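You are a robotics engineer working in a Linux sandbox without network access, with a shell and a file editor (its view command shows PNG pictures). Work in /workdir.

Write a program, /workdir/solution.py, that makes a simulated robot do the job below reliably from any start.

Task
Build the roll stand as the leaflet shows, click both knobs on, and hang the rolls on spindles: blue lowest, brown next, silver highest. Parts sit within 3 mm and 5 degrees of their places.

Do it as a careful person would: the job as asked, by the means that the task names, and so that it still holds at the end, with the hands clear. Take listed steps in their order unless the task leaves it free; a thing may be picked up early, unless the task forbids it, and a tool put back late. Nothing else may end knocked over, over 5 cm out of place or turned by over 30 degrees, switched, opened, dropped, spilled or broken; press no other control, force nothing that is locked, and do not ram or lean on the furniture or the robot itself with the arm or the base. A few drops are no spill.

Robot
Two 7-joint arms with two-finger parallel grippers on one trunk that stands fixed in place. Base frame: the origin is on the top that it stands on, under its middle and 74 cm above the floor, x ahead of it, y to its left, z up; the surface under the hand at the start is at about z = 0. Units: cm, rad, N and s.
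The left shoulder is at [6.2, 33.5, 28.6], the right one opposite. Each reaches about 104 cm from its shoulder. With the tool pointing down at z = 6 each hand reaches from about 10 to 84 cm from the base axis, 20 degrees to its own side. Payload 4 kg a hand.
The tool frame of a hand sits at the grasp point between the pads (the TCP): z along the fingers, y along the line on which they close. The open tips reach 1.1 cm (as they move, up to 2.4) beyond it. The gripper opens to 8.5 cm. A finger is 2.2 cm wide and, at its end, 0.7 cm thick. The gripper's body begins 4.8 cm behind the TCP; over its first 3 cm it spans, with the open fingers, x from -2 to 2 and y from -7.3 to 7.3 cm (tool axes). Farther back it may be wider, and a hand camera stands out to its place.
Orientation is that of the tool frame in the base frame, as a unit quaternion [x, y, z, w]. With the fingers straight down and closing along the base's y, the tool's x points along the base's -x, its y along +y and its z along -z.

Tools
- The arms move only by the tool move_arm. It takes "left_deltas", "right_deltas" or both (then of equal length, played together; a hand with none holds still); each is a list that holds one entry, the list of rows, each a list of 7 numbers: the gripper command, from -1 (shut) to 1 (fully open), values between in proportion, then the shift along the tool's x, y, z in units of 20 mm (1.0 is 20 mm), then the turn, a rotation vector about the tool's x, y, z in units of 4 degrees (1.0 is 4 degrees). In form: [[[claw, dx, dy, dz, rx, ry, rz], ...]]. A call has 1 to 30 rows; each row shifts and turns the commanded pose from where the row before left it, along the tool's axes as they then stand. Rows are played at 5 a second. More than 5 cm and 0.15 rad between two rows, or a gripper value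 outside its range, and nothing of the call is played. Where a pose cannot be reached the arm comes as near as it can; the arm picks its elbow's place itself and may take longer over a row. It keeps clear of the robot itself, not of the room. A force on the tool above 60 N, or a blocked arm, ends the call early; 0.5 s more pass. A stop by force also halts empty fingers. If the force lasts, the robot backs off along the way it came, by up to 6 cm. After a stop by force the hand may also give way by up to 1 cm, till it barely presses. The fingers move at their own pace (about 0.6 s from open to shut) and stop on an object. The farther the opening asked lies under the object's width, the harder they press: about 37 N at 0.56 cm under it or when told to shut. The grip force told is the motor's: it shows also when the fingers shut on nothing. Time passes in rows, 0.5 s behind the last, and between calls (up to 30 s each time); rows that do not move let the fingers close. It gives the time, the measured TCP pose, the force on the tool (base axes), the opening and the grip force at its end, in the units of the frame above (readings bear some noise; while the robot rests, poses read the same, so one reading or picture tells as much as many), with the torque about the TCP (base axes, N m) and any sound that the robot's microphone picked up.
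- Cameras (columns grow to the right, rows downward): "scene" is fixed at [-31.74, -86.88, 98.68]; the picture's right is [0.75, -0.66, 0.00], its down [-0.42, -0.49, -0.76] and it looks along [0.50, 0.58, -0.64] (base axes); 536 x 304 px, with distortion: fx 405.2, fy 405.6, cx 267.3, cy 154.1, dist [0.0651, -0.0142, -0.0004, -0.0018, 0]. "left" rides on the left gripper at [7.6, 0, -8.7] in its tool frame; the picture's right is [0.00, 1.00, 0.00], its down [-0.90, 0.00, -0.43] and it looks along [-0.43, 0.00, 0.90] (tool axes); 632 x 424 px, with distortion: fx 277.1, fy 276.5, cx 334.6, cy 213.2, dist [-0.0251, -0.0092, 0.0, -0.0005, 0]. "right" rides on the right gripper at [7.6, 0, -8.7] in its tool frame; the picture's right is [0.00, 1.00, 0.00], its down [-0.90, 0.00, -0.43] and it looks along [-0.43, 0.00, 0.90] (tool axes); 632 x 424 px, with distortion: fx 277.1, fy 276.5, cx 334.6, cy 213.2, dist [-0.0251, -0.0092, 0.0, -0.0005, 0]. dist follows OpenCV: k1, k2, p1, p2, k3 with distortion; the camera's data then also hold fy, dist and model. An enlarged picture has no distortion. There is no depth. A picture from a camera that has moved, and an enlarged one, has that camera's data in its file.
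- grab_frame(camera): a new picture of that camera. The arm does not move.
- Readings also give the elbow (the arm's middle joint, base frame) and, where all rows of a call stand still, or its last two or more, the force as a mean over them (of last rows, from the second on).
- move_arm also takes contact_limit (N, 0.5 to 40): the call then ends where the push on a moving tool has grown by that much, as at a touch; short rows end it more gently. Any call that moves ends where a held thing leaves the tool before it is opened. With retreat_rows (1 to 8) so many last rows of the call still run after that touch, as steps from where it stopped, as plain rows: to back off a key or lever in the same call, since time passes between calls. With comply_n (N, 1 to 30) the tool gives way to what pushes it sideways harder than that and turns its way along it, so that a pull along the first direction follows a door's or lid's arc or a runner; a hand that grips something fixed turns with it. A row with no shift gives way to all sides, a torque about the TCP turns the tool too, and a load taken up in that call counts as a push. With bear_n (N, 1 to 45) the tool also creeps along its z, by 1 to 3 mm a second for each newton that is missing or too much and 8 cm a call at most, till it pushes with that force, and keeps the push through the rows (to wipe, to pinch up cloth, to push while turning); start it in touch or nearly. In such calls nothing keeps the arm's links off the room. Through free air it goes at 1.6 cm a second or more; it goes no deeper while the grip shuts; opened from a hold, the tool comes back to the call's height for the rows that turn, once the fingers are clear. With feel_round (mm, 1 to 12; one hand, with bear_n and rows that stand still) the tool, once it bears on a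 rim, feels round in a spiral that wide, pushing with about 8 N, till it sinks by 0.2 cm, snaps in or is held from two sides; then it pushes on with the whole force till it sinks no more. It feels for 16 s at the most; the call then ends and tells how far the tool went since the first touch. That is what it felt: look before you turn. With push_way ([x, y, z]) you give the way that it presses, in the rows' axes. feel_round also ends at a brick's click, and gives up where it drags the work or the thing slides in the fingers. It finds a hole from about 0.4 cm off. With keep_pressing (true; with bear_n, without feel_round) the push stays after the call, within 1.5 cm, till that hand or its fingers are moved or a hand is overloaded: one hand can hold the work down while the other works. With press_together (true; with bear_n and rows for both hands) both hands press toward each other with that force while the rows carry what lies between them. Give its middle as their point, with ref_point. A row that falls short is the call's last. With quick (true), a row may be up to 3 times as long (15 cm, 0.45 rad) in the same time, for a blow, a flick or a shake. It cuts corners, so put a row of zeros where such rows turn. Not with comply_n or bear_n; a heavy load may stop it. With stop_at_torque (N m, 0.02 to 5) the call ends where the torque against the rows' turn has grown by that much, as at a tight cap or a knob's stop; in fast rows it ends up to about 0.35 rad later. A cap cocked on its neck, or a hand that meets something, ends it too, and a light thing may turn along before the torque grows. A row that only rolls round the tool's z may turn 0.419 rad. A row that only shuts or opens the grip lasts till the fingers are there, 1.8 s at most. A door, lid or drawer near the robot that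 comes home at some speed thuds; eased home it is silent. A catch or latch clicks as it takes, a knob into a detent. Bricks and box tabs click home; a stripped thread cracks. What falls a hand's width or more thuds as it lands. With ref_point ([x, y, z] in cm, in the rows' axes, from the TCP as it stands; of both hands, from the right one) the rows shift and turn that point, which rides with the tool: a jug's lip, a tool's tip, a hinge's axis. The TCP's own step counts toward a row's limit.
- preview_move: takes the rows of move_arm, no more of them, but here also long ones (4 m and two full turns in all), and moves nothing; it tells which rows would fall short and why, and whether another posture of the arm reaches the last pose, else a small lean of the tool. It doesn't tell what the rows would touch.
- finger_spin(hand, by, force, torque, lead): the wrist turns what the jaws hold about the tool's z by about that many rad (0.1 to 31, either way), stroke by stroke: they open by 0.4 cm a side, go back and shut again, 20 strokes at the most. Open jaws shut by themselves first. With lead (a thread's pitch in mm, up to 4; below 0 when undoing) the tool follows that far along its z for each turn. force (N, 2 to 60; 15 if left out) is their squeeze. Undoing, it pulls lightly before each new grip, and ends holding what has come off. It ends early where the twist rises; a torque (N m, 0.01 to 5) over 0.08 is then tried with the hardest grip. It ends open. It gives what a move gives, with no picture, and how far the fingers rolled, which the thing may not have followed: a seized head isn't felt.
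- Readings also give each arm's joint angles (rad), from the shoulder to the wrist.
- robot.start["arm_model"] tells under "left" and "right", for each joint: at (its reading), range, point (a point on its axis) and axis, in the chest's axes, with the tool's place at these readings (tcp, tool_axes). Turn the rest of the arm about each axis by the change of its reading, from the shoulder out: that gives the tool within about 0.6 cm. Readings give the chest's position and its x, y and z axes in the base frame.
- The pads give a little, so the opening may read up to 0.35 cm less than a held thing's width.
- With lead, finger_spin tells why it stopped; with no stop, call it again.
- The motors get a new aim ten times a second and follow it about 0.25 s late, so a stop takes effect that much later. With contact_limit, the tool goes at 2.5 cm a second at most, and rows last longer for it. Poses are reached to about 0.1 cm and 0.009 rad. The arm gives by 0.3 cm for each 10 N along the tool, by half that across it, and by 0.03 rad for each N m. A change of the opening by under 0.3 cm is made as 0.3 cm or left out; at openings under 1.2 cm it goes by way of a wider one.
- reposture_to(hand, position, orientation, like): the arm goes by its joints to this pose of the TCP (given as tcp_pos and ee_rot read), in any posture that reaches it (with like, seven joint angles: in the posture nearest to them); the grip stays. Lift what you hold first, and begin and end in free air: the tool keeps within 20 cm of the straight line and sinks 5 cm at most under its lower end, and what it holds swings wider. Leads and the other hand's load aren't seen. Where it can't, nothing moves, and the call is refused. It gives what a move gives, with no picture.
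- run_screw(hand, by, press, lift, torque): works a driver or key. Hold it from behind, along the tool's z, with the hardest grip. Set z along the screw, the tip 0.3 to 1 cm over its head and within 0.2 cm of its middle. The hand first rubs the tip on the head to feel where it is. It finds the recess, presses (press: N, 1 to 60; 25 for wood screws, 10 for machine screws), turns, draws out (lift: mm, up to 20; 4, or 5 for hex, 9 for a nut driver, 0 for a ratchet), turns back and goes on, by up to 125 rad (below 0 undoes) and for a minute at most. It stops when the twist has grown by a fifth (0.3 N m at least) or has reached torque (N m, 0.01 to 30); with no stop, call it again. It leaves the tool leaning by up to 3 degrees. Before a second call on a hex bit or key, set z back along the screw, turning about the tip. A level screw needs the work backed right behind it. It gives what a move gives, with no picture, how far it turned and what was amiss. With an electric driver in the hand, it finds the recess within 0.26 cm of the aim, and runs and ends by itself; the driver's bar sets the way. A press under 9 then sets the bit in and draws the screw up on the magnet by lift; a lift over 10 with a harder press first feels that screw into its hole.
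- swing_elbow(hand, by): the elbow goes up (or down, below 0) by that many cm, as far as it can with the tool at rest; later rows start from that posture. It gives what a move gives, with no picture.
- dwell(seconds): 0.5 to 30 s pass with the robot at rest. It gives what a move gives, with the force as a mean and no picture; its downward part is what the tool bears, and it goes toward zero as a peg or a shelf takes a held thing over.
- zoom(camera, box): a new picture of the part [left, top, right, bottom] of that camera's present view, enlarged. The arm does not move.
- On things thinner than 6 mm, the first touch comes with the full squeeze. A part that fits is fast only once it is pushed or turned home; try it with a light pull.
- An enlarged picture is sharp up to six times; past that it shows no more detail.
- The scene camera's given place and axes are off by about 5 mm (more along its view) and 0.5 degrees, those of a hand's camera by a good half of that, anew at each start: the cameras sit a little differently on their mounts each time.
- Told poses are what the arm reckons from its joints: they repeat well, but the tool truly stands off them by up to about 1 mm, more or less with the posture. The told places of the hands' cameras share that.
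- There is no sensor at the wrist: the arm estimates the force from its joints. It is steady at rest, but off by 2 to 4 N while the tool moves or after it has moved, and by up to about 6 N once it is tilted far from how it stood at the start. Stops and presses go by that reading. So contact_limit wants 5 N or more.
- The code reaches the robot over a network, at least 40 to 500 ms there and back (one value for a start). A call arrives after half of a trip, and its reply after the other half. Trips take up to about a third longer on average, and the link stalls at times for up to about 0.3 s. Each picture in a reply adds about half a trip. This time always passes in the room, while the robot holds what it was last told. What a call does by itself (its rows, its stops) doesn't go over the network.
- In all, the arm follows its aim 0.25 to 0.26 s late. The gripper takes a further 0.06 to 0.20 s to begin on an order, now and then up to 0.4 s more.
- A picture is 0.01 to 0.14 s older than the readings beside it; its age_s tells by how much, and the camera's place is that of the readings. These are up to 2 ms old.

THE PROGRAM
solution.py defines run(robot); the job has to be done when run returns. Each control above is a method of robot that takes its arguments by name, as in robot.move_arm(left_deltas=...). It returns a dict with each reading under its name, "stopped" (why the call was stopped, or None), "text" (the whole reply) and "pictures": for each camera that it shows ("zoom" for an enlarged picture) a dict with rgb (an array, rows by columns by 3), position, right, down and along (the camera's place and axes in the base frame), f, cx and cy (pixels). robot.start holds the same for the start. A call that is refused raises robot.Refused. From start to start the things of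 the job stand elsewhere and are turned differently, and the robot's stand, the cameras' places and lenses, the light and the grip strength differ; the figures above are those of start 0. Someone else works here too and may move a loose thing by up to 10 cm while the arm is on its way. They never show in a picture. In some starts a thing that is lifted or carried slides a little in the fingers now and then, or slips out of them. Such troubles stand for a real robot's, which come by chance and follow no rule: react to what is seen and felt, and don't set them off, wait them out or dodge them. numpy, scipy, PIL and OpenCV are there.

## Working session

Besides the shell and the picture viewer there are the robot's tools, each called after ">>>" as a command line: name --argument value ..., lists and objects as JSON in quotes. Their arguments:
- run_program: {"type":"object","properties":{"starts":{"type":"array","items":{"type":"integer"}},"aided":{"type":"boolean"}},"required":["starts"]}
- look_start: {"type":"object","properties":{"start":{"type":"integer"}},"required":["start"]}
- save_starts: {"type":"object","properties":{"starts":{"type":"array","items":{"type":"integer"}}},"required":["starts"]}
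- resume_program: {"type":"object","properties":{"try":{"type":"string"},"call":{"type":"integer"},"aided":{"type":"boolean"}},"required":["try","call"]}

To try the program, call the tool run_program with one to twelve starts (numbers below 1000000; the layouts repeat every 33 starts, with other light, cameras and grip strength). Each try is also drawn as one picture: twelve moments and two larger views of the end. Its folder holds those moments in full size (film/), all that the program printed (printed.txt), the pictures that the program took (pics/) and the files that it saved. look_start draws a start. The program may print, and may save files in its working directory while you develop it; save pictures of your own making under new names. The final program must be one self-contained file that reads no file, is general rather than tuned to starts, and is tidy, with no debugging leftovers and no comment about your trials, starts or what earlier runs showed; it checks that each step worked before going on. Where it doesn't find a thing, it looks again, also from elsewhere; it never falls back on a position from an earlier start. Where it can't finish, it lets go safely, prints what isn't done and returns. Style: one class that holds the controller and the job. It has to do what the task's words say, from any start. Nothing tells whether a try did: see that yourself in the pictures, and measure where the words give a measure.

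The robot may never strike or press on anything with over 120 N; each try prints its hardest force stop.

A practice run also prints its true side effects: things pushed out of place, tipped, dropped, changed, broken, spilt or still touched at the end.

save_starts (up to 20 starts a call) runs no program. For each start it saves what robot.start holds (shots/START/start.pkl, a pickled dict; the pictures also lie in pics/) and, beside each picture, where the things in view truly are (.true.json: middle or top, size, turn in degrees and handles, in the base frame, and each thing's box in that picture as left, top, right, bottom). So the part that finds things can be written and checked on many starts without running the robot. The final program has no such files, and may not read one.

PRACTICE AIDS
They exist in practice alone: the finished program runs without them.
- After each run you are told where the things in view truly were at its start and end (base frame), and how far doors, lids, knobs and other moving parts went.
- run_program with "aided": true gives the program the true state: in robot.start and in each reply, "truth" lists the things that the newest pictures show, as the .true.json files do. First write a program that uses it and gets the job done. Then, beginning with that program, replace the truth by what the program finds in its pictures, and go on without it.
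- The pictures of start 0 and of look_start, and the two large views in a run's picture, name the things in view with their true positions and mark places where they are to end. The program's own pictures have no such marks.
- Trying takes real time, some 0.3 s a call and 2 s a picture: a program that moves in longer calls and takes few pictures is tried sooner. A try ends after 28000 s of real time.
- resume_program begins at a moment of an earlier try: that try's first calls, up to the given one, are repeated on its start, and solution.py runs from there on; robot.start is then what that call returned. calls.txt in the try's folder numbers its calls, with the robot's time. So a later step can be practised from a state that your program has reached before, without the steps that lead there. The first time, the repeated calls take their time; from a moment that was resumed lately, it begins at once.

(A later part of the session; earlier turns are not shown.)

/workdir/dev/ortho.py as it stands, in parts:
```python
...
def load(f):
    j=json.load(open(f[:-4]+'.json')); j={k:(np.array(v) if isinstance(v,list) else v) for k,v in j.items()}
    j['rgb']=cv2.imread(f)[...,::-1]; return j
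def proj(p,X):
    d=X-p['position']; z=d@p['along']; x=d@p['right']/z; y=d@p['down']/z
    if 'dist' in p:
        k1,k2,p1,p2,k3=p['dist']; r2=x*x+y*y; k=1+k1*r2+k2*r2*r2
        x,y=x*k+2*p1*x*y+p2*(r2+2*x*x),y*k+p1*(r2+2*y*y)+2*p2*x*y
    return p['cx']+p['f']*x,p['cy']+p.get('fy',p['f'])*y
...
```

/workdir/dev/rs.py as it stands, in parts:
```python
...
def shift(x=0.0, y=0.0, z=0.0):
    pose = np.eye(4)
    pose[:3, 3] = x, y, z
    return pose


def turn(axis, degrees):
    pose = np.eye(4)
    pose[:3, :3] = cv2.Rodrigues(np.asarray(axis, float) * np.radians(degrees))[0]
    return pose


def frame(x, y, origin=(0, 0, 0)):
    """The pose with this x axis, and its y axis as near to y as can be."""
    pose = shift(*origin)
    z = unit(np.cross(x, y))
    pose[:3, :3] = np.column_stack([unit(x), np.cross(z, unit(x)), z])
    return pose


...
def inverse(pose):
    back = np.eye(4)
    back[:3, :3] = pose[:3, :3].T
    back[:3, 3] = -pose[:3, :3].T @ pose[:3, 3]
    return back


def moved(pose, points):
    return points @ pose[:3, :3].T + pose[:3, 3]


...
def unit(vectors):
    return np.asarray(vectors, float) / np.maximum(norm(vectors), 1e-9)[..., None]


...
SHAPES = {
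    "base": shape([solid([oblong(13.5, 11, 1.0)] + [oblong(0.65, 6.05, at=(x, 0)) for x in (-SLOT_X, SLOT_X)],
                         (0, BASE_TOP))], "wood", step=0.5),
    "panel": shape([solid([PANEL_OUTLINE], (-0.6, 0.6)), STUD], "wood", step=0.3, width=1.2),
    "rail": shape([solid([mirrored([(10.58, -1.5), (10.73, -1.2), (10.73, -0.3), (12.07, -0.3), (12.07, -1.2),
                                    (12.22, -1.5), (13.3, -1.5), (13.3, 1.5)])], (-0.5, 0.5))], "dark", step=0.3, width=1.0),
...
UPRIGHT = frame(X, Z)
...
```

```bash
cd /workdir && cat dev/p2_arm.py; cat build.py dev/rec.py dev/h_survey.py
```

```text
class RollStand:
    """The robot's controller and the job."""

    def __init__(self, robot):
        self.robot = robot
        self.arms = {hand: self.arm_model(hand) for hand in HANDS}
        self.joints, self.tool, self.width = {}, {}, {}
        self.read(robot.start)
        self.asked = {hand: OPEN for hand in HANDS}
        self.holds = {hand: None for hand in HANDS}
        self.mount = {hand: np.eye(4) for hand in HANDS}
        self.white = {}
        self.parts = {}
        self.fixtures = [self.new_part("mast foot", np.eye(4))]
        self.limits = [(Z, 19.0), (-X, -62.0), (-Y, -max(50.0, self.tool["left"][1, 3] + 9))]
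        self.done = []

    @staticmethod
    def new_part(kind, pose, name=None):
        return Record(name=name or kind, kind=kind, shape=SHAPES[kind], pose=pose, grip=None, placed=False)

    # ------------------------------------------------------------ the arms' model

    def arm_model(self, hand):
        """Joint axes and tool pose with all joints at zero, where the arm points straight up."""
        told = self.robot.start["arm_model"][hand]
        chest = shift(*self.robot.start["chest position"])
        chest[:3, :3] = np.transpose(self.robot.start["chest axes"])
        points, axes = [], []
        for point, axis, at in zip(told["point"], unit(told["axis"]), told["at"]):
            points.append(moved(chest, np.array(point)))
            axes.append(chest[:3, :3] @ axis)
            chest = chest @ shift(*point) @ turn(axis, -np.degrees(at)) @ inverse(shift(*point))
        points, axes = np.array(points), np.array(axes)
        skew = np.zeros((7, 4, 4))
        skew[:, :3, :3] = np.cross(np.eye(3), axes[:, None])
        skew[:, :3, 3] = np.cross(points, axes)
        tool = chest @ frame(*told["tool_axes"][:2], told["tcp"])
        low, high = np.transpose(told["range"])
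        return Record(points=np.c_[points, np.ones(7)], axes=axes, skew=skew, square=skew @ skew, tool=tool,
                      low=np.maximum(low + 0.06, [-9, -9, -9, 0.3, -9, -9, -9]), high=high - [.06, .06, .06, .03, .06, .04, .06])

    def forward(self, hand, joints):
        """The tool's pose, and a point on each joint's axis and its direction."""
        arm = self.arms[hand]
        links = np.eye(4) + np.sin(joints)[:, None, None] * arm.skew + (1 - np.cos(joints))[:, None, None] * arm.square
        for k in range(1, 7):
            links[k] = links[k - 1] @ links[k]
        return (links[6] @ arm.tool, np.einsum("kij,kj->ki", links[:, :3], arm.points),
                np.einsum("kij,kj->ki", links[:, :3, :3], arm.axes))

    def follow(self, hand, joints, poses):
        """The postures that the arm takes along these poses, or None where a joint runs out."""
        arm, postures = self.arms[hand], []
        low, high = np.minimum(arm.low, joints), np.maximum(arm.high, joints)
        for pose in poses:
            joints = self.settle(hand, joints, pose)
            if joints is None or np.any(joints < low - 0.01) or np.any(joints > high + 0.01):
                return None
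            postures.append(joints)
        return postures

    def settle(self, hand, joints, pose):
        """The posture at this pose that the least joint motion leads to."""
        for _ in range(8):
            tool, points, axes = self.forward(hand, joints)
            error = np.r_[(pose[:3, 3] - tool[:3, 3]) / 100, cv2.Rodrigues(pose[:3, :3] @ tool[:3, :3].T)[0][:, 0]]
            if norm(error) < 5e-4:
                return joints
            jacobian = np.vstack([np.cross(axes, tool[:3, 3] - points).T / 100, axes.T])
            joints = joints + jacobian.T @ np.linalg.solve(jacobian @ jacobian.T + 1e-5 * np.eye(6), error)
        return None

    def postures(self, hand, pose):
        """Elbow-up postures at this pose, the easiest first."""
        arm = self.arms[hand]
        shoulder = np.r_[arm.points[0, :2], arm.points[1, 2]]
        upper, fore, last = np.diff([arm.points[1, 2], arm.points[3, 2], arm.points[5, 2], arm.tool[2, 3]])
        span = pose[:3, 3] - last * pose[:3, 2] - shoulder
        reach, along = norm(span), unit(span)
        if not 24 < reach < upper + fore - 0.7:
            return []
        foot = (upper ** 2 - fore ** 2 + reach ** 2) / (2 * reach)
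        signs = np.sign(arm.axes.sum(1))

        def splits(rotation):
            first, second = np.arctan2(rotation[1, 2], rotation[0, 2]), np.arccos(np.clip(rotation[2, 2], -1, 1))
            third = np.arctan2(rotation[2, 1], -rotation[2, 0])
            return [(first, second, third), (first + np.pi, -second, third + np.pi)]

        found = []
        for swivel in (1, 15, -15, 35, -35, 55, -55):
            aside = turn(along, swivel)[:3, :3] @ unit(Z - along * along[2])
            to_elbow = foot * along + np.sqrt(upper ** 2 - foot ** 2) * aside
            hinge = unit(np.cross(to_elbow, span))
            first = np.column_stack([np.cross(hinge, unit(to_elbow)), hinge, unit(to_elbow)])
            bend = angle(to_elbow, span - to_elbow)
            rest = (first @ turn(Y, bend)[:3, :3]).T @ pose[:3, :3] @ arm.tool[:3, :3].T
            for a, b in itertools.product(splits(first), splits(rest)):
                joints = (signs * np.r_[a, np.radians(bend), b] + np.pi) % (2 * np.pi) - np.pi
                if np.all(joints > arm.low - 0.05) and np.all(joints < arm.high + 0.05):
                    strain = abs(swivel) / 40 + 0.3 * np.sum(joints[[0, 2, 4]] ** 2) + 0.3 * norm(joints - self.joints[hand])
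                    found.append((strain, joints))
        settled = [self.settle(hand, joints, pose) for _, joints in sorted(found, key=lambda item: item[0])[:7]]
        return [q for q in settled if q is not None and np.all(q > arm.low) and np.all(q < arm.high)]

    # ------------------------------------------------------------ room around the arms

    def arm_balls(self, hand, joints):
        """The upper arm and the forearm as rows of x, y, z and radius."""
        points = self.forward(hand, joints)[1]
        centres = np.vstack([np.linspace(points[1], points[3], 9)[2:], np.linspace(points[3], points[5], 8)[1:]])
        return np.c_[centres, np.r_[np.full(6, 5.5), 7.0, np.full(6, 5.0), 6.0]]

    def trunk_balls(self):
        """The arms' columns and shoulders, and the mast."""
        balls = [(-0.27 * z, 0, 8 + z, 3.0) for z in range(0, 100, 4)]
        for arm in self.arms.values():
            x, y = arm.points[0, :2]
            balls += [(x, y, z, 4.8) for z in np.arange(0, 23, 2.0)] + [(x, y, 25.5, 5.8), (x, y, 29, 6.3)]
        return np.array(balls)

    def load_points(self, hand):
        """What this hand carries, as points in the tool's axes."""
        loads = [moved(part.grip, part.shape.points[::3]) for part in self.holds[hand] or []]
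        return np.vstack(loads) if loads else np.zeros((0, 3))

    def standing_balls(self, hand):
        """An arm with its hand as it stands now, in a coarse form."""
        balls = hand_balls(round(self.width[hand], 1))
        fine = balls[:, 3] < 1
        load = self.load_points(hand)[::6]
        balls = np.vstack([balls[~fine], balls[fine][::7] + [0, 0, 0, 0.6], np.c_[load, np.ones(len(load))]])
        return np.vstack([self.arm_balls(hand, self.joints[hand]), np.c_[moved(self.tool[hand], balls[:, :3]), balls[:, 3]]])

    def obstacles(self, hand, without=(), alone=False):
        """All that this hand has to keep clear of; alone leaves out the other arm."""
        things = [part for part in list(self.parts.values()) + self.fixtures
                  if part.grip is None and not any(part is left_out for left_out in without)]
        balls = self.trunk_balls() if alone else np.vstack([self.trunk_balls(), self.standing_balls(OTHER[hand]) + [0, 0, 0, 1.0]])
        return Record(things=things, balls=balls)

    def room(self, balls, obstacles):
        """The least distance between these balls and the obstacles."""
        centres, radii = balls[:, :3], balls[:, 3]
        least = min(np.min(centres @ normal - offset - radii) for normal, offset in self.limits)
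        low, high = centres.min(0) - 12, centres.max(0) + 12
        for thing in obstacles.things:
            near = norm(centres - moved(thing.pose, thing.shape.middle)) - radii < thing.shape.radius + 4
            if near.any():
                least = min(least, np.min(distance(thing.shape, moved(inverse(thing.pose), centres[near])) - radii[near]))
        others = obstacles.balls[np.all((obstacles.balls[:, :3] > low) & (obstacles.balls[:, :3] < high), axis=1)]
        if len(others):
            squares = np.sum(centres ** 2, 1)[:, None] + np.sum(others[:, :3] ** 2, 1) - 2 * centres @ others[:, :3].T
            least = min(least, np.min(np.sqrt(np.maximum(squares, 0)) - radii[:, None] - others[:, 3]))
        return least

    def hand_room(self, poses, opening, obstacles, load=None, enough=-np.inf):
        """The least room for the hand and its load over these poses; it gives up below enough."""
        balls = hand_balls(round(opening, 1))
        if load is not None and len(load):
            balls = np.vstack([balls, np.c_[load, np.zeros(len(load))]])
        least = np.inf
        for pose in poses:
            least = min(least, self.room(np.c_[moved(pose, balls[:, :3]), balls[:, 3]], obstacles))
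            if least < enough:
                break
        return least

    def arm_room(self, hand, postures, obstacles):
        """The least room for the arm's links, and between the hand and its own upper arm."""
        least = np.inf
        for joints in postures:
            balls, tool = self.arm_balls(hand, joints), self.forward(hand, joints)[0]
            fist = moved(tool, np.array([[0, 0, 0], [0, 0, -6], [3, 0, -10], [0, 0, -14]]))
            least = min(least, self.room(balls[1:], obstacles), np.min(norm(fist[:, None] - balls[:5, :3])) - 12)
        return least

    def posture_for(self, hand, stops, obstacles):
        """A posture at the first stop from which the arm can go through all the others."""
        poses = line(stops, 3.0)
        for joints in self.postures(hand, stops[0]):
            rest = self.follow(hand, joints, poses)
            if rest is not None and self.arm_room(hand, [joints] + rest[::-2], obstacles) > 1.0:
                return joints
        return None

    # ------------------------------------------------------------ moving

    def read(self, reply):
        for hand in HANDS:
            self.joints[hand] = np.array(reply[hand + "_joint angles"])
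            self.tool[hand] = shift(*reply[hand + "_tcp_pos"])
            self.tool[hand][:3, :3] = Rotation.from_quat(reply[hand + "_ee_rot"]).as_matrix()
            self.width[hand] = float(np.clip(reply[hand + "_grip_width"], 0, OPEN))
        self.reply = reply

    def carry_on(self, reply):
        """Takes in a reply, and moves what the hands hold along with them."""
        self.read(reply)
        for hand in HANDS:
            for part in self.holds[hand] or []:
                part.pose = self.tool[hand] @ part.grip
        return reply["stopped"]

    def rows(self, hand, poses):
        grip = 2 * self.asked[hand] / OPEN - 1
        steps = [gap(a, b) for a, b in zip([self.tool[hand]] + poses, poses)]
        return [[grip] + [float(v) for v in step / [2, 2, 2, 4, 4, 4]] for step in steps]

    def play(self, hand, poses, **options):
        """Moves the tool through the poses; gives why it was stopped, if it was."""
        for first in range(0, len(poses), 30):
            rows = self.rows(hand, poses[first:first + 30])
            stopped = self.carry_on(self.robot.move_arm(**{hand + "_deltas": [rows]}, **options))
            if stopped:
                return stopped
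        return None

    def move(self, hand, *stops, step=3.0):
        """A move in free air along straight lines."""
        stopped = self.play(hand, line([self.tool[hand], *stops], step))
        if stopped or norm(gap(self.tool[hand], stops[-1])[:3]) > 1.0:
            raise Trouble(f"the {hand} hand did not get there ({stopped})")

    def home_in(self, hand, pose):
        """A move, and then small ones until the tool stands right at the pose."""
        for _ in range(3):
            off = gap(self.tool[hand], pose)
            if norm(off[:3]) < 0.06 and norm(off[3:]) < 0.2:
                break
            self.move(hand, pose, step=2.0)

    def fingers(self, hand, opening):
        self.asked[hand] = float(np.clip(opening, 0, OPEN))
        self.play(hand, [self.tool[hand]])

    def sweep_is_clear(self, hand, a, b, obstacles, margin):
        """Whether the arm can swing by its joints from posture a to posture b."""
        count = int(np.abs(b - a).max() / 0.07) + 2
        postures = np.linspace(a, b, count)
        poses = [self.forward(hand, joints)[0] for joints in postures]
        places = np.array([pose[:3, 3] for pose in poses])
        if np.max(norm(places - np.linspace(places[0], places[-1], count))) > 14 or places[:, 2].min() < places[[0, -1], 2].min() - 3:
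            return False
        opening, load = self.width[hand], self.load_points(hand)
        need = min(margin, self.hand_room([poses[0], poses[-1]], opening, obstacles, load) - 0.3)
        middle_first = sorted(range(1, count - 1), key=lambda k: (k % 4 > 0, abs(k - count / 2)))
        if self.hand_room([poses[k] for k in middle_first], opening, obstacles, load, need) < need:
            return False
        return self.arm_room(hand, postures[::3], obstacles) > min(1.0, self.arm_room(hand, [a, b], obstacles) - 0.3)

    def route(self, hand, goal, margin):
        """Postures that lead from the present one to the goal by clear swings, or None."""
        obstacles, start = self.obstacles(hand), self.joints[hand]
        nodes = [start, goal]
        for end in (start, goal):
            pose = self.forward(hand, end)[0]
            outward = unit((pose[:3, 3] - self.arms[hand].points[0, :3]) * [1, 1, 0])
            for way in (8 * Z, 16 * Z, 26 * Z, -10 * pose[:3, 2], 12 * Z + 10 * outward, 22 * Z + 14 * outward):
                postures = self.follow(hand, end, line([pose, shift(*way) @ pose]))
                nodes += postures[-1:] if postures else []
        for a, b in itertools.product([start], [goal]):
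            for share in (0.3, 0.5, 0.7):
                between = a + share * (b - a)
                pose = self.forward(hand, between)[0]
                for place in (np.r_[pose[:2, 3], 30.0], np.r_[pose[:2, 3], 40.0], np.r_[36.0, 0.5 * pose[1, 3], 36.0]):
                    postures = self.follow(hand, between, line([pose, shift(*(place - pose[:3, 3])) @ pose]))
                    nodes += postures[-1:] if postures else []
        opening, load = self.width[hand], self.load_points(hand)
        nodes[2:] = [q for q in nodes[2:] if self.hand_room([self.forward(hand, q)[0]], opening, obstacles, load) > margin]

        def length(i, j):
            return norm((nodes[i] - nodes[j]) * [1, 2, 1, 2, 0.5, 1, 0.3])

        queue, reached = [(0.0, 0.0, [0])], set()
        while queue:
            _, cost, path = heapq.heappop(queue)
            last = path[-1]
            if last in reached or (last and not self.sweep_is_clear(hand, nodes[path[-2]], nodes[last], obstacles, margin)):
                continue
            if last == 1:
                return [nodes[k] for k in path[1:]]
            reached.add(last)
            for k in set(range(len(nodes))) - reached:
                total = cost + length(last, k) + 0.5
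                heapq.heappush(queue, (total + length(k, 1), total, path + [k]))
        return None

    def travel(self, hand, goal):
        """Takes the arm to a posture, round whatever stands in the way."""
        postures = self.route(hand, goal, 3.0) or self.route(hand, goal, 1.2)
        if postures is None:
            raise Trouble(f"no clear way for the {hand} arm")
        for joints in postures:
            pose = self.forward(hand, joints)[0]
            try:
                reply = self.robot.reposture_to(hand=hand, position=pose[:3, 3].tolist(), like=joints.tolist(),
                                                orientation=Rotation.from_matrix(pose[:3, :3]).as_quat().tolist())
            except self.robot.Refused as refusal:
                raise Trouble(f"the {hand} arm cannot swing there ({refusal})") from None
            stopped = self.carry_on(reply)
            if stopped:
                raise Trouble(f"the {hand} arm was stopped on its way ({stopped})")

    def visit(self, hand, poses):
        """Takes the hand to the first of these poses that it can get to; tells whether it did."""
        obstacles = self.obstacles(hand)
        for pose in poses:
            if self.hand_room([pose], self.width[hand], obstacles, self.load_points(hand)) > 1.5:
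                joints = self.posture_for(hand, [pose], obstacles)
                if joints is not None:
                    try:
                        self.travel(hand, joints)
                        return True
                    except Trouble as trouble:
                        print(trouble)
        return False
import sys,glob
src=''.join(open(f).read() for f in sorted(glob.glob('/workdir/dev/p[0-9]_*.py')))
open('/workdir/dev/rs.py','w').write(src)
if len(sys.argv)>1:
    src+='\n\n'+open('/workdir/dev/rec.py').read()+'\n'+open(sys.argv[1]).read()
open('/workdir/solution.py','w').write(src)
import pickle, time, traceback
np.set_printoptions(precision=2, suppress=True, linewidth=200)
class Rec:
    def __init__(s, r):
        s._r = r; s.start = r.start; s.Refused = r.Refused; s.f = open('log.pkl', 'wb'); s.t0 = time.time(); s.sim = 0; s.n = 0
        s.put('start', {}, r.start)
    def put(s, n, k, o):
        if isinstance(o, dict):
            o = dict(o); o['pictures'] = {c: {a: (cv2.imencode('.png', b)[1] if a == 'rgb' else b) for a, b in p.items()} for c, p in o.get('pictures', {}).items()}
        pickle.dump((n, k, o), s.f); s.f.flush()
    def __getattr__(s, n):
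        def f(**k):
            t = time.time()
            try:
                o = getattr(s._r, n)(**k)
            except s.Refused as e:
                s.put(n, k, str(e)); raise
            s.sim += time.time() - t; s.n += 1
            s.put(n, k, o)
            return o
        return f
DOWN = frame(-X, Y)
def viewpoint(target, reach, yaw, lean):
    tool = turn(Z, yaw) @ turn(Y, 25.4 - lean) @ DOWN
    along = tool[:3, :3] @ unit(np.array([-0.429, 0, 0.903]))
    return shift(*(np.array(target) - reach * along - tool[:3, :3] @ [7.65, 0, -8.66])) @ tool
def run(robot):
    robot = Rec(robot); j = RollStand(robot)
    tr = robot.start['truth']
    base = [t for t in tr if t['name'] == 'roll stand base'][0]
    B = np.array(base['centre']) + [0, 0, 1]
    def see(hand, poses):
        t = time.time(); s = robot.sim
        ok = j.visit(hand, poses)
        print(hand, ok, j.tool[hand][:3, 3], j.joints[hand], 't', j.reply['t'], 'real', round(time.time() - t, 1), 'sim', round(robot.sim - s, 1))
        if ok: robot.grab_frame(camera=hand)
    see('left', [viewpoint((24, 36, 0), 50, 0, 0)])
    see('right', [viewpoint((24, -30, 0), 50, 0, 0)])
    see('right', [viewpoint((40, -12, 0), 48, 0, 10)])
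    ties = [t for t in tr if t['name'] == 'tie bar']
    ty = ties[0]['centre'][1] if ties else B[1] - 36
    j.limits = [(Z, 7.0), (-X, -62.0), (-Y, -(ty + 90))]
    j.fixtures.append(Record(shape=shape([solid([oblong(14, 16)], (0, 17))], step=3), pose=shift(44, ty + 67, 0), grip=None))
    for yaw, lean in ((-70, 5), (50, 25), (-5, 0)):
        see('right', [viewpoint(B, r, yaw * k, lean) for k in (1, .7, .4) for r in (30, 36)])
    see('right', [viewpoint((20, -42, 0), 45, -20, 0)])
    for yaw, lean in ((70, 5), (-50, 25), (5, 0)):
        see('left', [viewpoint(B, r, yaw * k, lean) for k in (1, .7, .4) for r in (30, 36)])
    see('left', [viewpoint((40, ty + 67, 5), 42, 0, 5)])
    print(time.time() - robot.t0, robot.sim)
```

```bash
cd /workdir && python3 tab2.py; cat tab2.py mont.py dev/ortho.py; ls runs runs/009_start33 runs/009_start33/pics; cat shots/0/pics/*scene.true.json | head -80
```

```text
0 B(32,3;-151) L(61,11;-91) P(42,36;-90) tie(44,-32;-90) blue(30,36,3.8;-90) brn(37,36,3.9;-90) foil(16,23,2.5;-171 t4) K(17,-36,1.1) 
1 B(27,19;-92) L(63,23;-91) P(41,52;-99) tie(44,-13;-90) blue(28,54,3.8;-99) brn(36,53,3.9;-99) foil(13,51,2.3;111 t6) K(12,-11,1.1) K(21,-6,2.1) 
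2 B(30,14;62) L(63,10;-90) P(43,49;-92) tie(44,-22;-90) blue(31,49,3.8;-92) brn(38,49,3.9;-92) foil(14,47,2.4;-171 t4) K(9,-6,1.1) K(23,-18,2.1) 
3 B(32,-3;83) L(58,-4;-91) P(37,35;-87) tie(39,-37;-90) blue(25,34,3.8;-87) brn(32,34,3.9;-87) foil(11,22,2.5;-175 t4) K(4,-45,1.1) 
4 B(34,-12;91) L(62,-10;-90) P(38,21;-98) tie(42,-43;-91) blue(31,7,3.0;174) brn(33,22,3.9;-98) foil(8,18,2.4;151 t4) K(12,-27,1.1) K(13,-39,1.1) 
5 B(37,14;-96) L(62,12;-90) P(44,45;-90) tie(44,-22;-90) blue(32,45,3.8;-90) brn(39,45,3.9;-90) foil(17,50,1.7;-89) K(15,-20,1.1) K(16,-7,1.1) 
6 B(29,22;-6) L(63,21;-90) P(44,57;-90) tie(44,-12;-90) blue(32,48,3.7;-88 t6) brn(39,57,3.9;-90) foil(15,47,1.7;101) K(7,-17,1.1) K(15,-14,1.1) 
7 B(25,-4;-91) L(57,-7;-90) P(38,32;-86) tie(38,-35;-91) blue(25,31,3.8;-86) brn(32,32,3.9;-86) foil(8,19,2.3;-28 t4) K(18,-41,2.1) 
8 B(30,-1;-88) L(58,1;-89) P(39,32;-88) tie(39,-37;-90) blue(26,32,3.8;-88) brn(34,32,3.9;-88) foil(11,21,2.4;-12 t4) 
9 B(32,-10;173) L(63,-6;-90) P(38,23;-86) tie(44,-42;-90) blue(26,22,3.8;-86) brn(33,23,3.9;-86) foil(10,21,2.4;18 t4) K(14,-38,1.1) K(25,-28,2.1) 
10 B(34,11;-96) L(62,12;-90) P(42,44;-98) tie(42,-25;-93) blue(30,46,3.8;-98) brn(37,45,3.9;-98) foil(14,49,2.4;16 t4) K(15,-11,1.1) K(22,-28,2.1) 
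11 B(33,11;-1) L(63,9;-90) P(41,48;-93) tie(44,-22;-90) blue(29,49,3.8;-93) brn(36,49,3.9;-93) foil(17,37,2.7;-71) K(8,-16,1.1) K(10,-8,1.1) 
12 B(29,11;98) L(63,12;-89) P(40,52;-71) tie(44,-22;-90) blue(28,48,3.8;-71) brn(35,50,3.9;-71) foil(7,48,1.8;-72 t84) K(5,-20,1.1) K(11,-9,1.1) 
13 B(34,6;178) L(62,6;-90) P(41,39;-94) tie(44,-27;-89) blue(29,40,3.8;-94) brn(36,39,3.9;-94) foil(22,40,3.5;-94) K(17,-12,1.1) K(22,-35,2.1) 
14 B(37,20;-6) L(62,22;-90) P(41,53;-99) tie(44,-12;-90) blue(29,55,3.8;-99) brn(36,54,3.9;-99) foil(12,54,2.3;-63 t5) K(19,-18,1.0 t90) K(23,-11,2.1) 
15 B(38,10;-92) L(62,13;-91) P(40,42;-89) tie(43,-26;-91) blue(16,55,3.0;16 t121) brn(35,42,3.9;-89) foil(20,29,3.0;83 t6) K(14,-16,1.1) K(21,-23,2.1) 
16 B(31,21;-12) L(62,22;-90) P(38,57;-88) tie(43,-11;-92) blue(25,56,3.8;-88) brn(32,56,3.9;-88) foil(11,50,2.4;60 t6) K(10,-14,1.1) K(24,-1,2.1) 
17 B(36,22;-89) L(62,22;-90) P(44,55;-90) tie(44,-11;-89) blue(32,55,3.8;-90) brn(39,55,3.9;-90) foil(14,50,1.7;115) K(10,2,1.1) K(17,1,1.1 t180) 
18 B(35,7;-84) L(62,6;-90) P(44,40;-90) tie(44,-28;-91) blue(32,49,3.6;-93 t6) brn(39,40,3.9;-90) foil(16,27,1.7;96) K(13,-28,1.1) K(18,-21,1.1) 
19 B(37,2;-78) L(63,5;-89) P(44,35;-90) tie(44,-32;-90) blue(32,35,3.8;-90) brn(39,35,3.9;-90) foil(19,42,1.7;-90) K(17,-21,1.1) K(22,-36,2.1) 
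20 B(29,12;-161) L(63,5;-89) P(44,45;-90) tie(44,-22;-90) blue(32,45,3.8;-90) brn(39,45,3.9;-90) foil(16,38,1.7;-93) K(19,-7,1.1) 
21 B(33,21;24) L(62,22;-90) P(44,55;-87) tie(44,-12;-90) blue(31,54,3.8;-87) brn(38,54,3.9;-87) foil(14,51,1.7;-83) K(12,-11,1.1) K(24,-2,2.1) 
22 B(28,20;-15) L(62,22;-90) P(42,53;-87) tie(44,-12;-90) blue(30,52,3.8;-87) brn(37,53,3.9;-87) foil(17,54,2.6;152 t5) K(17,3,1.1) K(18,-7,1.1) 
23 B(27,-2;-4) L(63,-3;-90) P(41,36;-80) tie(44,-32;-90) blue(29,33,3.8;-80) brn(36,35,3.9;-80) foil(17,12,1.7;10 t120) K(18,-20,1.1) K(21,-27,2.1) 
24 B(36,-6;4) L(62,2;-90) P(42,35;-85) tie(43,-36;-89) blue(30,34,3.8;-85) brn(37,35,3.9;-85) foil(15,21,2.4;4 t4) K(16,-34,1.1) K(22,-22,2.1) 
25 B(30,-11;168) L(62,-8;-90) P(42,28;-87) tie(44,-42;-90) blue(30,27,3.8;-87) brn(37,28,3.9;-87) foil(16,16,2.5;152 t5) K(16,-36,1.1) K(22,-41,2.1) 
26 B(28,23;-178) L(62,22;-90) P(41,60;-82) tie(44,-12;-90) blue(29,59,3.8;-82) brn(36,60,3.9;-82) foil(12,48,2.3;-130 t4) K(12,1,1.1) K(19,3,1.0 t90) 
27 B(33,-8;-2) L(62,-8;-90) P(44,25;-90) tie(43,-43;-91) blue(32,25,3.8;-90) brn(39,25,3.9;-90) K(15,-32,1.1) K(17,-40,1.1) 
28 B(30,23;-102) L(63,22;-89) P(44,55;-90) tie(43,-10;-87) blue(32,55,3.8;-90) brn(39,55,3.9;-90) foil(14,52,1.7;-98) K(6,-11,1.1) K(22,5,1.0 t90) 
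29 B(30,13;84) L(61,17;-89) P(42,45;-92) tie(44,-22;-90) blue(29,46,3.8;-92) brn(37,46,3.9;-92) foil(22,46,3.5;-92) K(9,-23,1.1) K(15,-11,1.1) 
30 B(34,10;-18) L(62,14;-90) P(39,46;-95) tie(43,-25;-89) blue(26,46,3.8;-95) brn(33,46,3.9;-95) foil(8,44,2.3;9 t3) K(5,-23,1.1) K(22,-10,2.1) 
31 B(30,10;3) L(63,11;-91) P(43,44;-83) tie(44,-22;-90) blue(30,42,3.8;-83) brn(38,43,3.9;-83) foil(15,44,2.4;171 t4) K(11,-16,1.1) K(17,-10,1.1) 
32 B(35,-11;-175) L(62,-8;-90) P(40,28;-77) tie(44,-44;-89) blue(28,25,3.8;-77) brn(35,27,3.9;-77) foil(15,17,2.4;-119 t6) K(17,-35,1.1) K(22,-47,2.1) 
import json,glob,pickle,sys
short={'roll stand base':'B','stepped end panel':'P','roll spindle':'S','small freezer bag roll':'blue','small parchment roll':'brn','small foil roll':'foil','notched rail':'rail','tie bar':'tie','stud knob':'K','roll stand leaflet':'L','grey draining board':'D'}
for s in range(33):
    things={}
    for c in ['scene','left','right']:
        for t in json.load(open(f'shots/{s}/pics/000_{c}.true.json'))['things']:
            things[(t['name'],tuple(t['centre']))]=t
    out=[]
    seen=set()
    for nm in ['B','L','P','tie','blue','brn','foil','K']:
      for k in sorted(things):
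        t=things[k]
        if short.get(t['name'])==nm:
            if nm=='P' and nm in seen: continue
            seen.add(nm)
            c=t['centre']
            out.append(f"{nm}({c[0]:.0f},{c[1]:.0f}"+(f",{c[2]:.1f}" if nm in('blue','brn','foil','K') else '')+(f";{t['yaw']:.0f}" if nm!='K' else '')+(f" t{t['tilt']}" if t['tilt'] else '')+")")
    oth=[k[0] for k in things if k[0] not in short]
    print(s,' '.join(out),oth or '')
import sys,cv2,numpy as np,os
# mont.py out cols scale files...   (env R=1 turns by 180 deg)
out,cols,sc=sys.argv[1],int(sys.argv[2]),float(sys.argv[3])
ims=[cv2.imread(f) for f in sys.argv[4:]]
if os.environ.get('R'): ims=[cv2.rotate(i,cv2.ROTATE_180) for i in ims]
if os.environ.get('G'): ims=[(255*(i/255.)**float(os.environ['G'])).astype(np.uint8) for i in ims]
ims=[cv2.resize(i,None,fx=sc,fy=sc,interpolation=cv2.INTER_CUBIC if sc>1 else cv2.INTER_AREA) for i in ims]
h=max(i.shape[0] for i in ims);w=max(i.shape[1] for i in ims)
rows=(len(ims)+cols-1)//cols
M=np.zeros((rows*h,cols*w,3),np.uint8)
for k,(i,f) in enumerate(zip(ims,sys.argv[4:])):
    i=i.copy();cv2.putText(i,f.split('/')[-1][:-4],(3,14),0,0.5,(0,255,255),1)
    M[k//cols*h:k//cols*h+i.shape[0],k%cols*w:k%cols*w+i.shape[1]]=i
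cv2.imwrite(out,M)
import json,cv2,numpy as np
def load(f):
    j=json.load(open(f[:-4]+'.json')); j={k:(np.array(v) if isinstance(v,list) else v) for k,v in j.items()}
    j['rgb']=cv2.imread(f)[...,::-1]; return j
def proj(p,X):
    d=X-p['position']; z=d@p['along']; x=d@p['right']/z; y=d@p['down']/z
    if 'dist' in p:
        k1,k2,p1,p2,k3=p['dist']; r2=x*x+y*y; k=1+k1*r2+k2*r2*r2
        x,y=x*k+2*p1*x*y+p2*(r2+2*x*x),y*k+p1*(r2+2*y*y)+2*p2*x*y
    return p['cx']+p['f']*x,p['cy']+p.get('fy',p['f'])*y
def ortho(ps,o,a,b,ra,rb,res=70,gamma=.75,grid=True):
    A,B=np.meshgrid(np.arange(ra[0],ra[1],1/res),np.arange(rb[1],rb[0],-1/res))
    X=np.array(o)+A[...,None]*np.array(a)+B[...,None]*np.array(b)
    out=np.zeros(A.shape+(3,),np.uint8)
    for p in ps:
        u,v=proj(p,X); h,w=p['rgb'].shape[:2]
        im=cv2.remap(np.ascontiguousarray(p['rgb']),u.astype('f4'),v.astype('f4'),cv2.INTER_CUBIC)
        ok=(u>2)&(v>2)&(u<w-3)&(v<h-3); out[ok]=im[ok]
    out=(255*(out/255.)**gamma).astype(np.uint8)[...,::-1].copy()
    if grid:
        g=out.copy()
        for k in range(int(np.ceil(ra[0])),int(ra[1])+1):
            x=int(round((k-ra[0])*res)); cv2.line(g,(x,0),(x,9999),(255,0,0),1); cv2.putText(out,str(k),(x+2,12),0,.45,(0,0,255),1)
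        for k in range(int(np.ceil(rb[0])),int(rb[1])+1):
            y=int(round((rb[1]-k)*res)); cv2.line(g,(0,y),(9999,y),(255,0,0),1); cv2.putText(out,str(k),(2,y-2),0,.45,(0,0,255),1)
        out=cv2.addWeighted(out,.75,g,.25,0)
    return out
runs:
002_start1
004_start4
005_start5
006_start5
007_start5
008_start17
009_start33
009_start37
009_start50

runs/009_start33:
calls.txt
film
film.png
log.pkl
pics
printed.txt
solution.py

runs/009_start33/pics:
000_left.json
000_left.png
000_right.json
000_right.png
000_scene.json
000_scene.png
004_left.json
004_left.png
006_right.json
006_right.png
009_right.json
009_right.png
011_right.json
011_right.png
014_right.json
014_right.png
016_right.json
016_right.png
019_right.json
019_right.png
022_left.json
022_left.png
024_left.json
024_left.png
027_left.json
027_left.png
029_left.json
029_left.png
{"time_s": 0.0, "things": [{"name": "roll stand base", "centre": [31.6, 3.2, 1.0], "size": [27.0, 22.0, 2.0], "yaw": -151.0, "tilt": 0, "foot_top_z": [0.0, 2.0], "box": [190, 135, 274, 191]}, {"name": "stepped end panel", "centre": [42.3, 36.3, 8.9], "size": [21.0, 1.2, 15.7], "yaw": -90.0, "tilt": 0, "foot_top_z": [1.0, 16.7], "box": [190, 90, 222, 124]}, {"name": "stepped end panel", "centre": [47.0, 36.3, 8.9], "size": [21.0, 1.2, 15.7], "yaw": -90.0, "tilt": 0, "foot_top_z": [1.0, 16.7], "box": [199, 86, 231, 119]}, {"name": "roll spindle", "centre": [28.7, -32.0, 2.6], "size": [29.0, 1.6, 1.6], "yaw": -90.0, "tilt": 10, "foot_top_z": [1.7, 3.5], "box": [273, 203, 334, 254]}, {"name": "small freezer bag roll", "centre": [29.8, 36.2, 3.8], "size": [20.0, 4.1, 4.1], "yaw": -90.0, "tilt": 0, "foot_top_z": [1.8, 5.9], "box": [162, 105, 198, 136]}, {"name": "roll spindle", "centre": [33.5, -32.0, 2.6], "size": [29.0, 1.6, 1.6], "yaw":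 -90.0, "tilt": 10, "foot_top_z": [1.7, 3.5], "box": [285, 197, 345, 245]}, {"name": "small parchment roll", "centre": [37.1, 36.3, 3.9], "size": [20.0, 4.3, 4.3], "yaw": -90.0, "tilt": 0, "foot_top_z": [1.8, 6.1], "box": [177, 98, 214, 128]}, {"name": "roll spindle", "centre": [38.3, -32.0, 2.6], "size": [29.0, 1.6, 1.6], "yaw": -90.0, "tilt": 10, "foot_top_z": [1.7, 3.5], "box": [295, 190, 356, 236]}, {"name": "small foil roll", "centre": [15.6, 22.6, 2.5], "size": [20.0, 3.5, 3.5], "yaw": -171.0, "tilt": 4, "foot_top_z": [0.0, 5.0], "box": [143, 136, 190, 173]}, {"name": "notched rail", "centre": [48.8, -32.0, 2.5], "size": [26.6, 1.0, 3.0], "yaw": -90.0, "tilt": 0, "foot_top_z": [1.0, 4.0], "box": [318, 176, 375, 218]}, {"name": "tie bar", "centre": [43.6, -32.0, 2.3], "size": [26.6, 2.8, 1.0], "yaw": -90.0, "tilt": 0, "foot_top_z": [1.8, 2.8], "box": [306, 182, 364, 226]}, {"name": "stud knob", "centre": [17.1, -35.7, 1.1], "size": [2.1, 2.1, 2.1], "yaw": 169.0, "tilt": 0, "foot_top_z": [0.0, 2.1], "box": [274, 250, 281, 258]}, {"name": "grey draining board", "centre": [36.0, -32.0, 1.2], "size": [30.0, 30.0, 2.4], "yaw": -90.0, "tilt": 0, "foot_top_z": [0.0, 2.4], "box": [258, 180, 381, 273]}, {"name": "roll stand leaflet", "centre": [60.8, 10.7, 13.3], "size": [42.0, 19.3, 26.5], "yaw": -91.0, "tilt": 0, "foot_top_z": [0.0, 26.5], "box": [230, 50, 334, 149]}, {"name": "grey draining board", "centre": [33.8, 36.2, 1.8], "size": [30.0, 30.0, 3.5], "yaw": -90.0, "tilt": 0, "foot_top_z": [0.0, 3.5], "box": [138, 94, 240, 157]}]}
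```

View /workdir/start0/pics/000_scene.png

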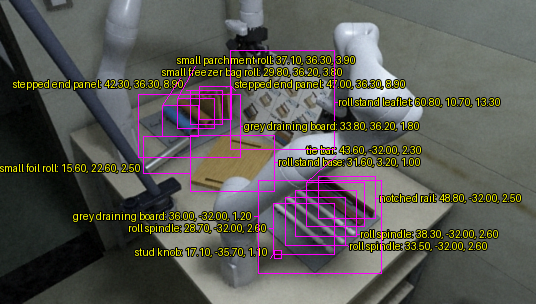

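```bash
cd /workdir && R=1 G=.8 python3 mont.py pics/m.png 3 1 runs/009_start33/pics/0{04_left,06_right,09_right,11_right,14_right,22_left,29_left,19_right}.png; cat runs/009_start33/printed.txt; cat runs/009_start33/calls.txt | cut -c1-150
```

```text
left True [27.19 36.03 38.88] [-1.06  0.23 -1.21  1.58  0.15  1.92  2.98] t 5.0 real 5.3 sim 5.2
right True [ 27.23 -30.    38.89] [ 1.31  0.36  1.68  1.64 -0.18  1.95 -2.72] t 7.8 real 2.4 sim 2.4
right True [ 36.74 -12.03  36.87] [ 0.44  0.32 -0.07  1.32 -0.11  1.75  2.62] t 24.0 real 14.9 sim 14.8
right True [32.07  1.72 21.11] [ 0.66  0.32 -0.04  1.88 -0.42  0.87  1.49] t 28.1 real 3.6 sim 3.6
right True [28.33 -0.71 20.44] [ 0.47  0.4  -0.68  1.81  0.29  1.04  2.76] t 32.7 real 4.2 sim 4.1
right True [34.76  2.95 20.9 ] [ 0.64  0.67 -0.08  1.33 -0.27  1.47  2.41] t 35.2 real 2.5 sim 2.4
right True [ 23.01 -43.15  33.88] [-1.53  0.25 -1.28  1.76  0.17  1.76  2.98] t 41.6 real 6.6 sim 6.6
left True [32.13  4.61 21.09] [ 0.59  0.24  0.05  1.99 -0.48  0.9   1.68] t 46.6 real 5.3 sim 5.3
left True [28.35  7.11 20.49] [ 0.19  0.32 -0.83  1.96  0.28  0.99  2.85] t 50.9 real 4.6 sim 4.6
left True [34.83  3.47 20.9 ] [ 0.57  0.58 -0.03  1.48 -0.26  1.43  2.54] t 53.9 real 3.1 sim 3.0
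left True [40.46 34.97 36.09] [-0.67  0.55 -1.1   1.31  0.34  1.9   2.75] t 57.9 real 4.4 sim 4.3
72.00472736358643 71.33972764015198
1 2.0 s reposture_to
2 5.0 s reposture_to
3 5.1 s grab_frame
4 7.8 s reposture_to
5 7.8 s grab_frame
6 24.0 s reposture_to
7 24.0 s grab_frame
8 28.1 s reposture_to
9 28.2 s grab_frame
10 32.7 s reposture_to
11 32.8 s grab_frame
12 35.2 s reposture_to
13 35.2 s grab_frame
14 41.6 s reposture_to
15 41.6 s grab_frame
16 46.6 s reposture_to
17 46.7 s grab_frame
18 50.9 s reposture_to
19 51.0 s grab_frame
20 53.9 s reposture_to
21 54.0 s grab_frame
22 57.9 s reposture_to
23 58.0 s grab_frame
```

View /workdir/pics/m.png

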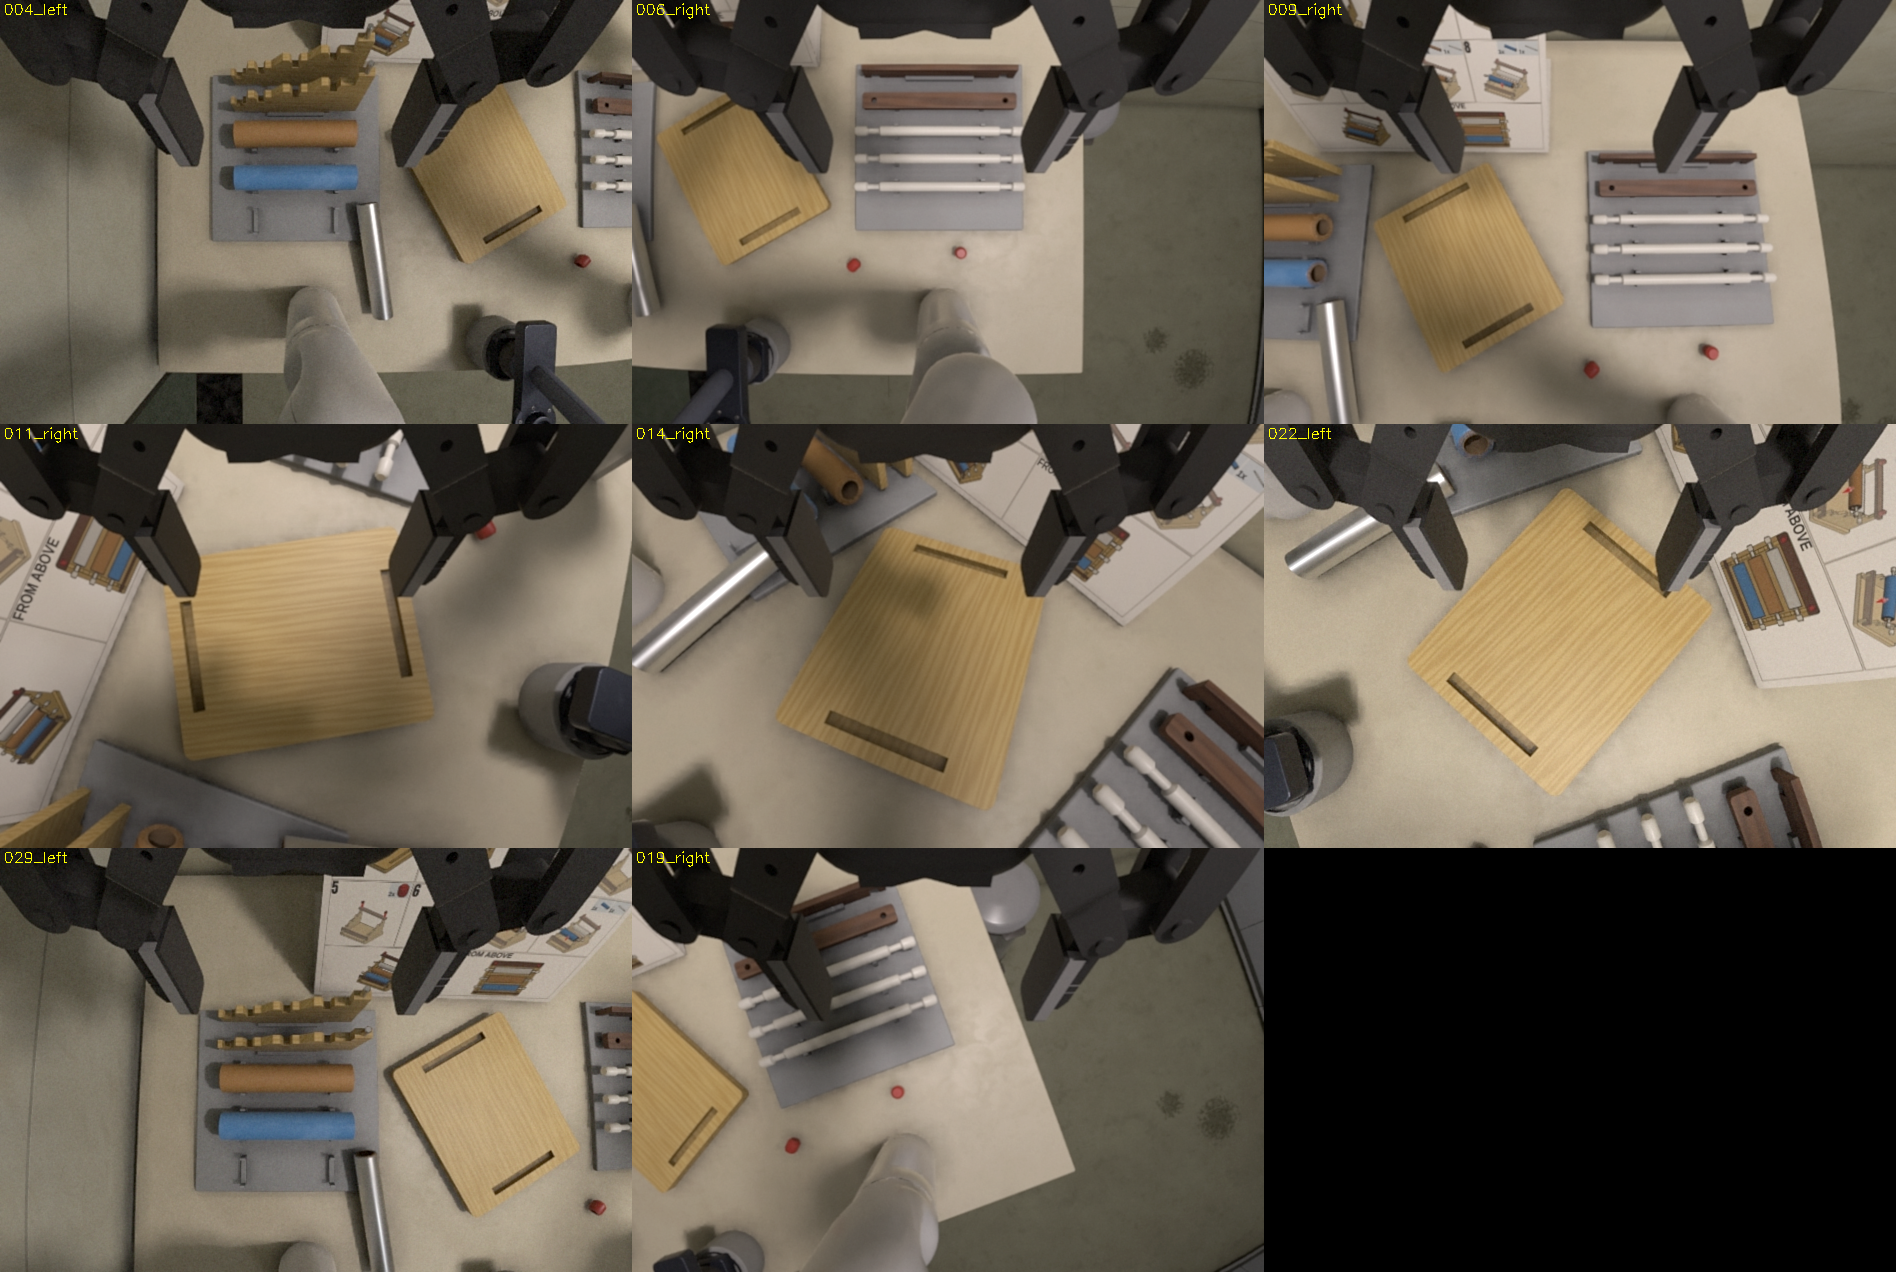

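```bash
cd /workdir && cat > dev/util.py <<'EOF'
import pickle, cv2, numpy as np, sys
sys.path.insert(0,'/workdir/dev')
from rs import *
np.set_printoptions(precision=3, suppress=True, linewidth=200)
KIND={'roll stand base':'base','stepped end panel':'panel','roll spindle':'spindle','small freezer bag roll':'blue','small parchment roll':'brown','small foil roll':'silver','notched rail':'rail','tie bar':'tie','stud knob':'knob'}
def readlog(d):
    out=[]
    with open(d+'/log.pkl','rb') as f:
        while True:
            try: n,k,o=pickle.load(f)
            except (EOFError,pickle.UnpicklingError): break
            out.append((n,k,o))
    return out
def dec(o):
    o=dict(o); o['pictures']={c:dict(p,rgb=cv2.imdecode(p['rgb'],1)) for c,p in o['pictures'].items()}
    return o
def truepose(t):
    k=KIND.get(t['name'])
    if k is None: return None,None
    P=shift(*t['centre'])@turn(Z,t['yaw'])
    if k=='base': P=P@shift(0,0,-1)
    if k=='panel': P=P@shift(0,0,-6.85)@UPRIGHT
    if k=='rail': P=P@UPRIGHT
    if k=='knob': P=P@frame(Z,Y)
    return k,P
class Dummy:
    class Refused(Exception): pass
    def __init__(s,start): s.start=start
EOF
python3 build.py; cat > dev/t_col.py <<'EOF'
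from util import *
import json,glob
from ortho import load,proj
res={}
fs=sorted(glob.glob('/workdir/shots/*/pics/000_left.png')+glob.glob('/workdir/shots/*/pics/000_right.png'))
for f in fs:
    p=load(f); th=json.load(open(f[:-4]+'.true.json'))['things']
    im=cv2.GaussianBlur(p['rgb'].astype('f4'),(0,0),.8)
    def samp(P):
        u,v=proj(p,P); ok=(u>3)&(u<628)&(v>3)&(v<230)&((P-p['position'])@p['along']>1)
        return im[v[ok].astype(int),u[ok].astype(int)]
    G=np.array([(x,y,0) for x in np.arange(-3,50,1.) for y in np.arange(-50,60,1.)])
    keep=np.ones(len(G),bool)
    for t in th:
        l=moved(inverse(shift(*t['centre'])@turn(Z,t['yaw'])),G)
        keep&=~((abs(l[:,0])<t['size'][0]/2+2)&(abs(l[:,1])<t['size'][1]/2+2))
    c=samp(G[keep])
    if len(c)<100: continue
    c=c[c[:,1]>np.percentile(c[:,1],60)]
    W=np.median(c,0); res.setdefault('table',[]).append(np.r_[np.log(W[[0,2]]/W[1]),np.log(W[1])])
    for t in th:
        k,P=truepose(t)
        if k is None:
            if 'drain' not in t['name']: continue
            k='tray'; pts=moved(shift(*t['centre'][:2],1)@turn(Z,t['yaw']),np.array([(x,y,0) for x in (-13,13) for y in np.arange(-13,13.)]))
        else:
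            sk=SHAPES[k].skin; pts=moved(P,sk[:,0]); n=sk[:,1]@P[:3,:3].T
            pts=pts[np.sum(n*unit(p['position']-pts),1)>.6]
        c=samp(pts)
        if len(c)<10: continue
        c=np.log(np.median(c,0)/W); res.setdefault(k,[]).append(np.r_[c[[0,2]]-c[1],c[1]])
for k,v in res.items():
    v=np.array(v); print(k,len(v),'med',np.median(v,0),'p5',np.percentile(v,5,0),'p95',np.percentile(v,95,0))
EOF
cd dev && python3 t_col.py; cd ..; python3 mont.py pics/m.png 4 .55 shots/{1,2,3,6,9,12,15,21,25,27,30,32}/pics/000_left.png
```

```text
table 66 med [ 0.069 -0.116  4.991] p5 [ 0.013 -0.224  4.744] p95 [ 0.172 -0.009  5.202]
base 64 med [ 0.119 -0.346 -0.187] p5 [ 0.052 -0.466 -0.417] p95 [ 0.153 -0.231 -0.023]
panel 67 med [ 0.038 -0.249 -0.563] p5 [-0.051 -0.451 -0.966] p95 [ 0.15   0.053 -0.314]
spindle 142 med [-0.036  0.094  0.06 ] p5 [-0.098  0.003 -0.505] p95 [-0.013  0.146  0.338]
blue 27 med [-0.544  0.498 -0.433] p5 [-0.609 -0.069 -0.725] p95 [ 0.094  0.553 -0.321]
brown 26 med [ 0.265 -0.4   -0.612] p5 [ 0.224 -0.443 -0.768] p95 [ 0.299 -0.298 -0.45 ]
rail 53 med [ 0.198 -0.035 -0.96 ] p5 [ 0.053 -0.124 -1.302] p95 [ 0.251  0.084 -0.606]
tie 59 med [ 0.201 -0.026 -0.868] p5 [ 0.147 -0.105 -1.22 ] p95 [ 0.259  0.03  -0.655]
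tray 97 med [-0.056  0.135 -0.397] p5 [-0.129 -0.097 -0.72 ] p95 [ 0.076  0.233 -0.212]
silver 31 med [ 0.04  -0.027 -0.257] p5 [-0.083 -0.416 -0.489] p95 [ 0.142  0.095 -0.061]
knob 20 med [ 0.039 -0.017 -0.349] p5 [-0.104 -0.239 -1.206] p95 [0.974 0.129 0.006]
```

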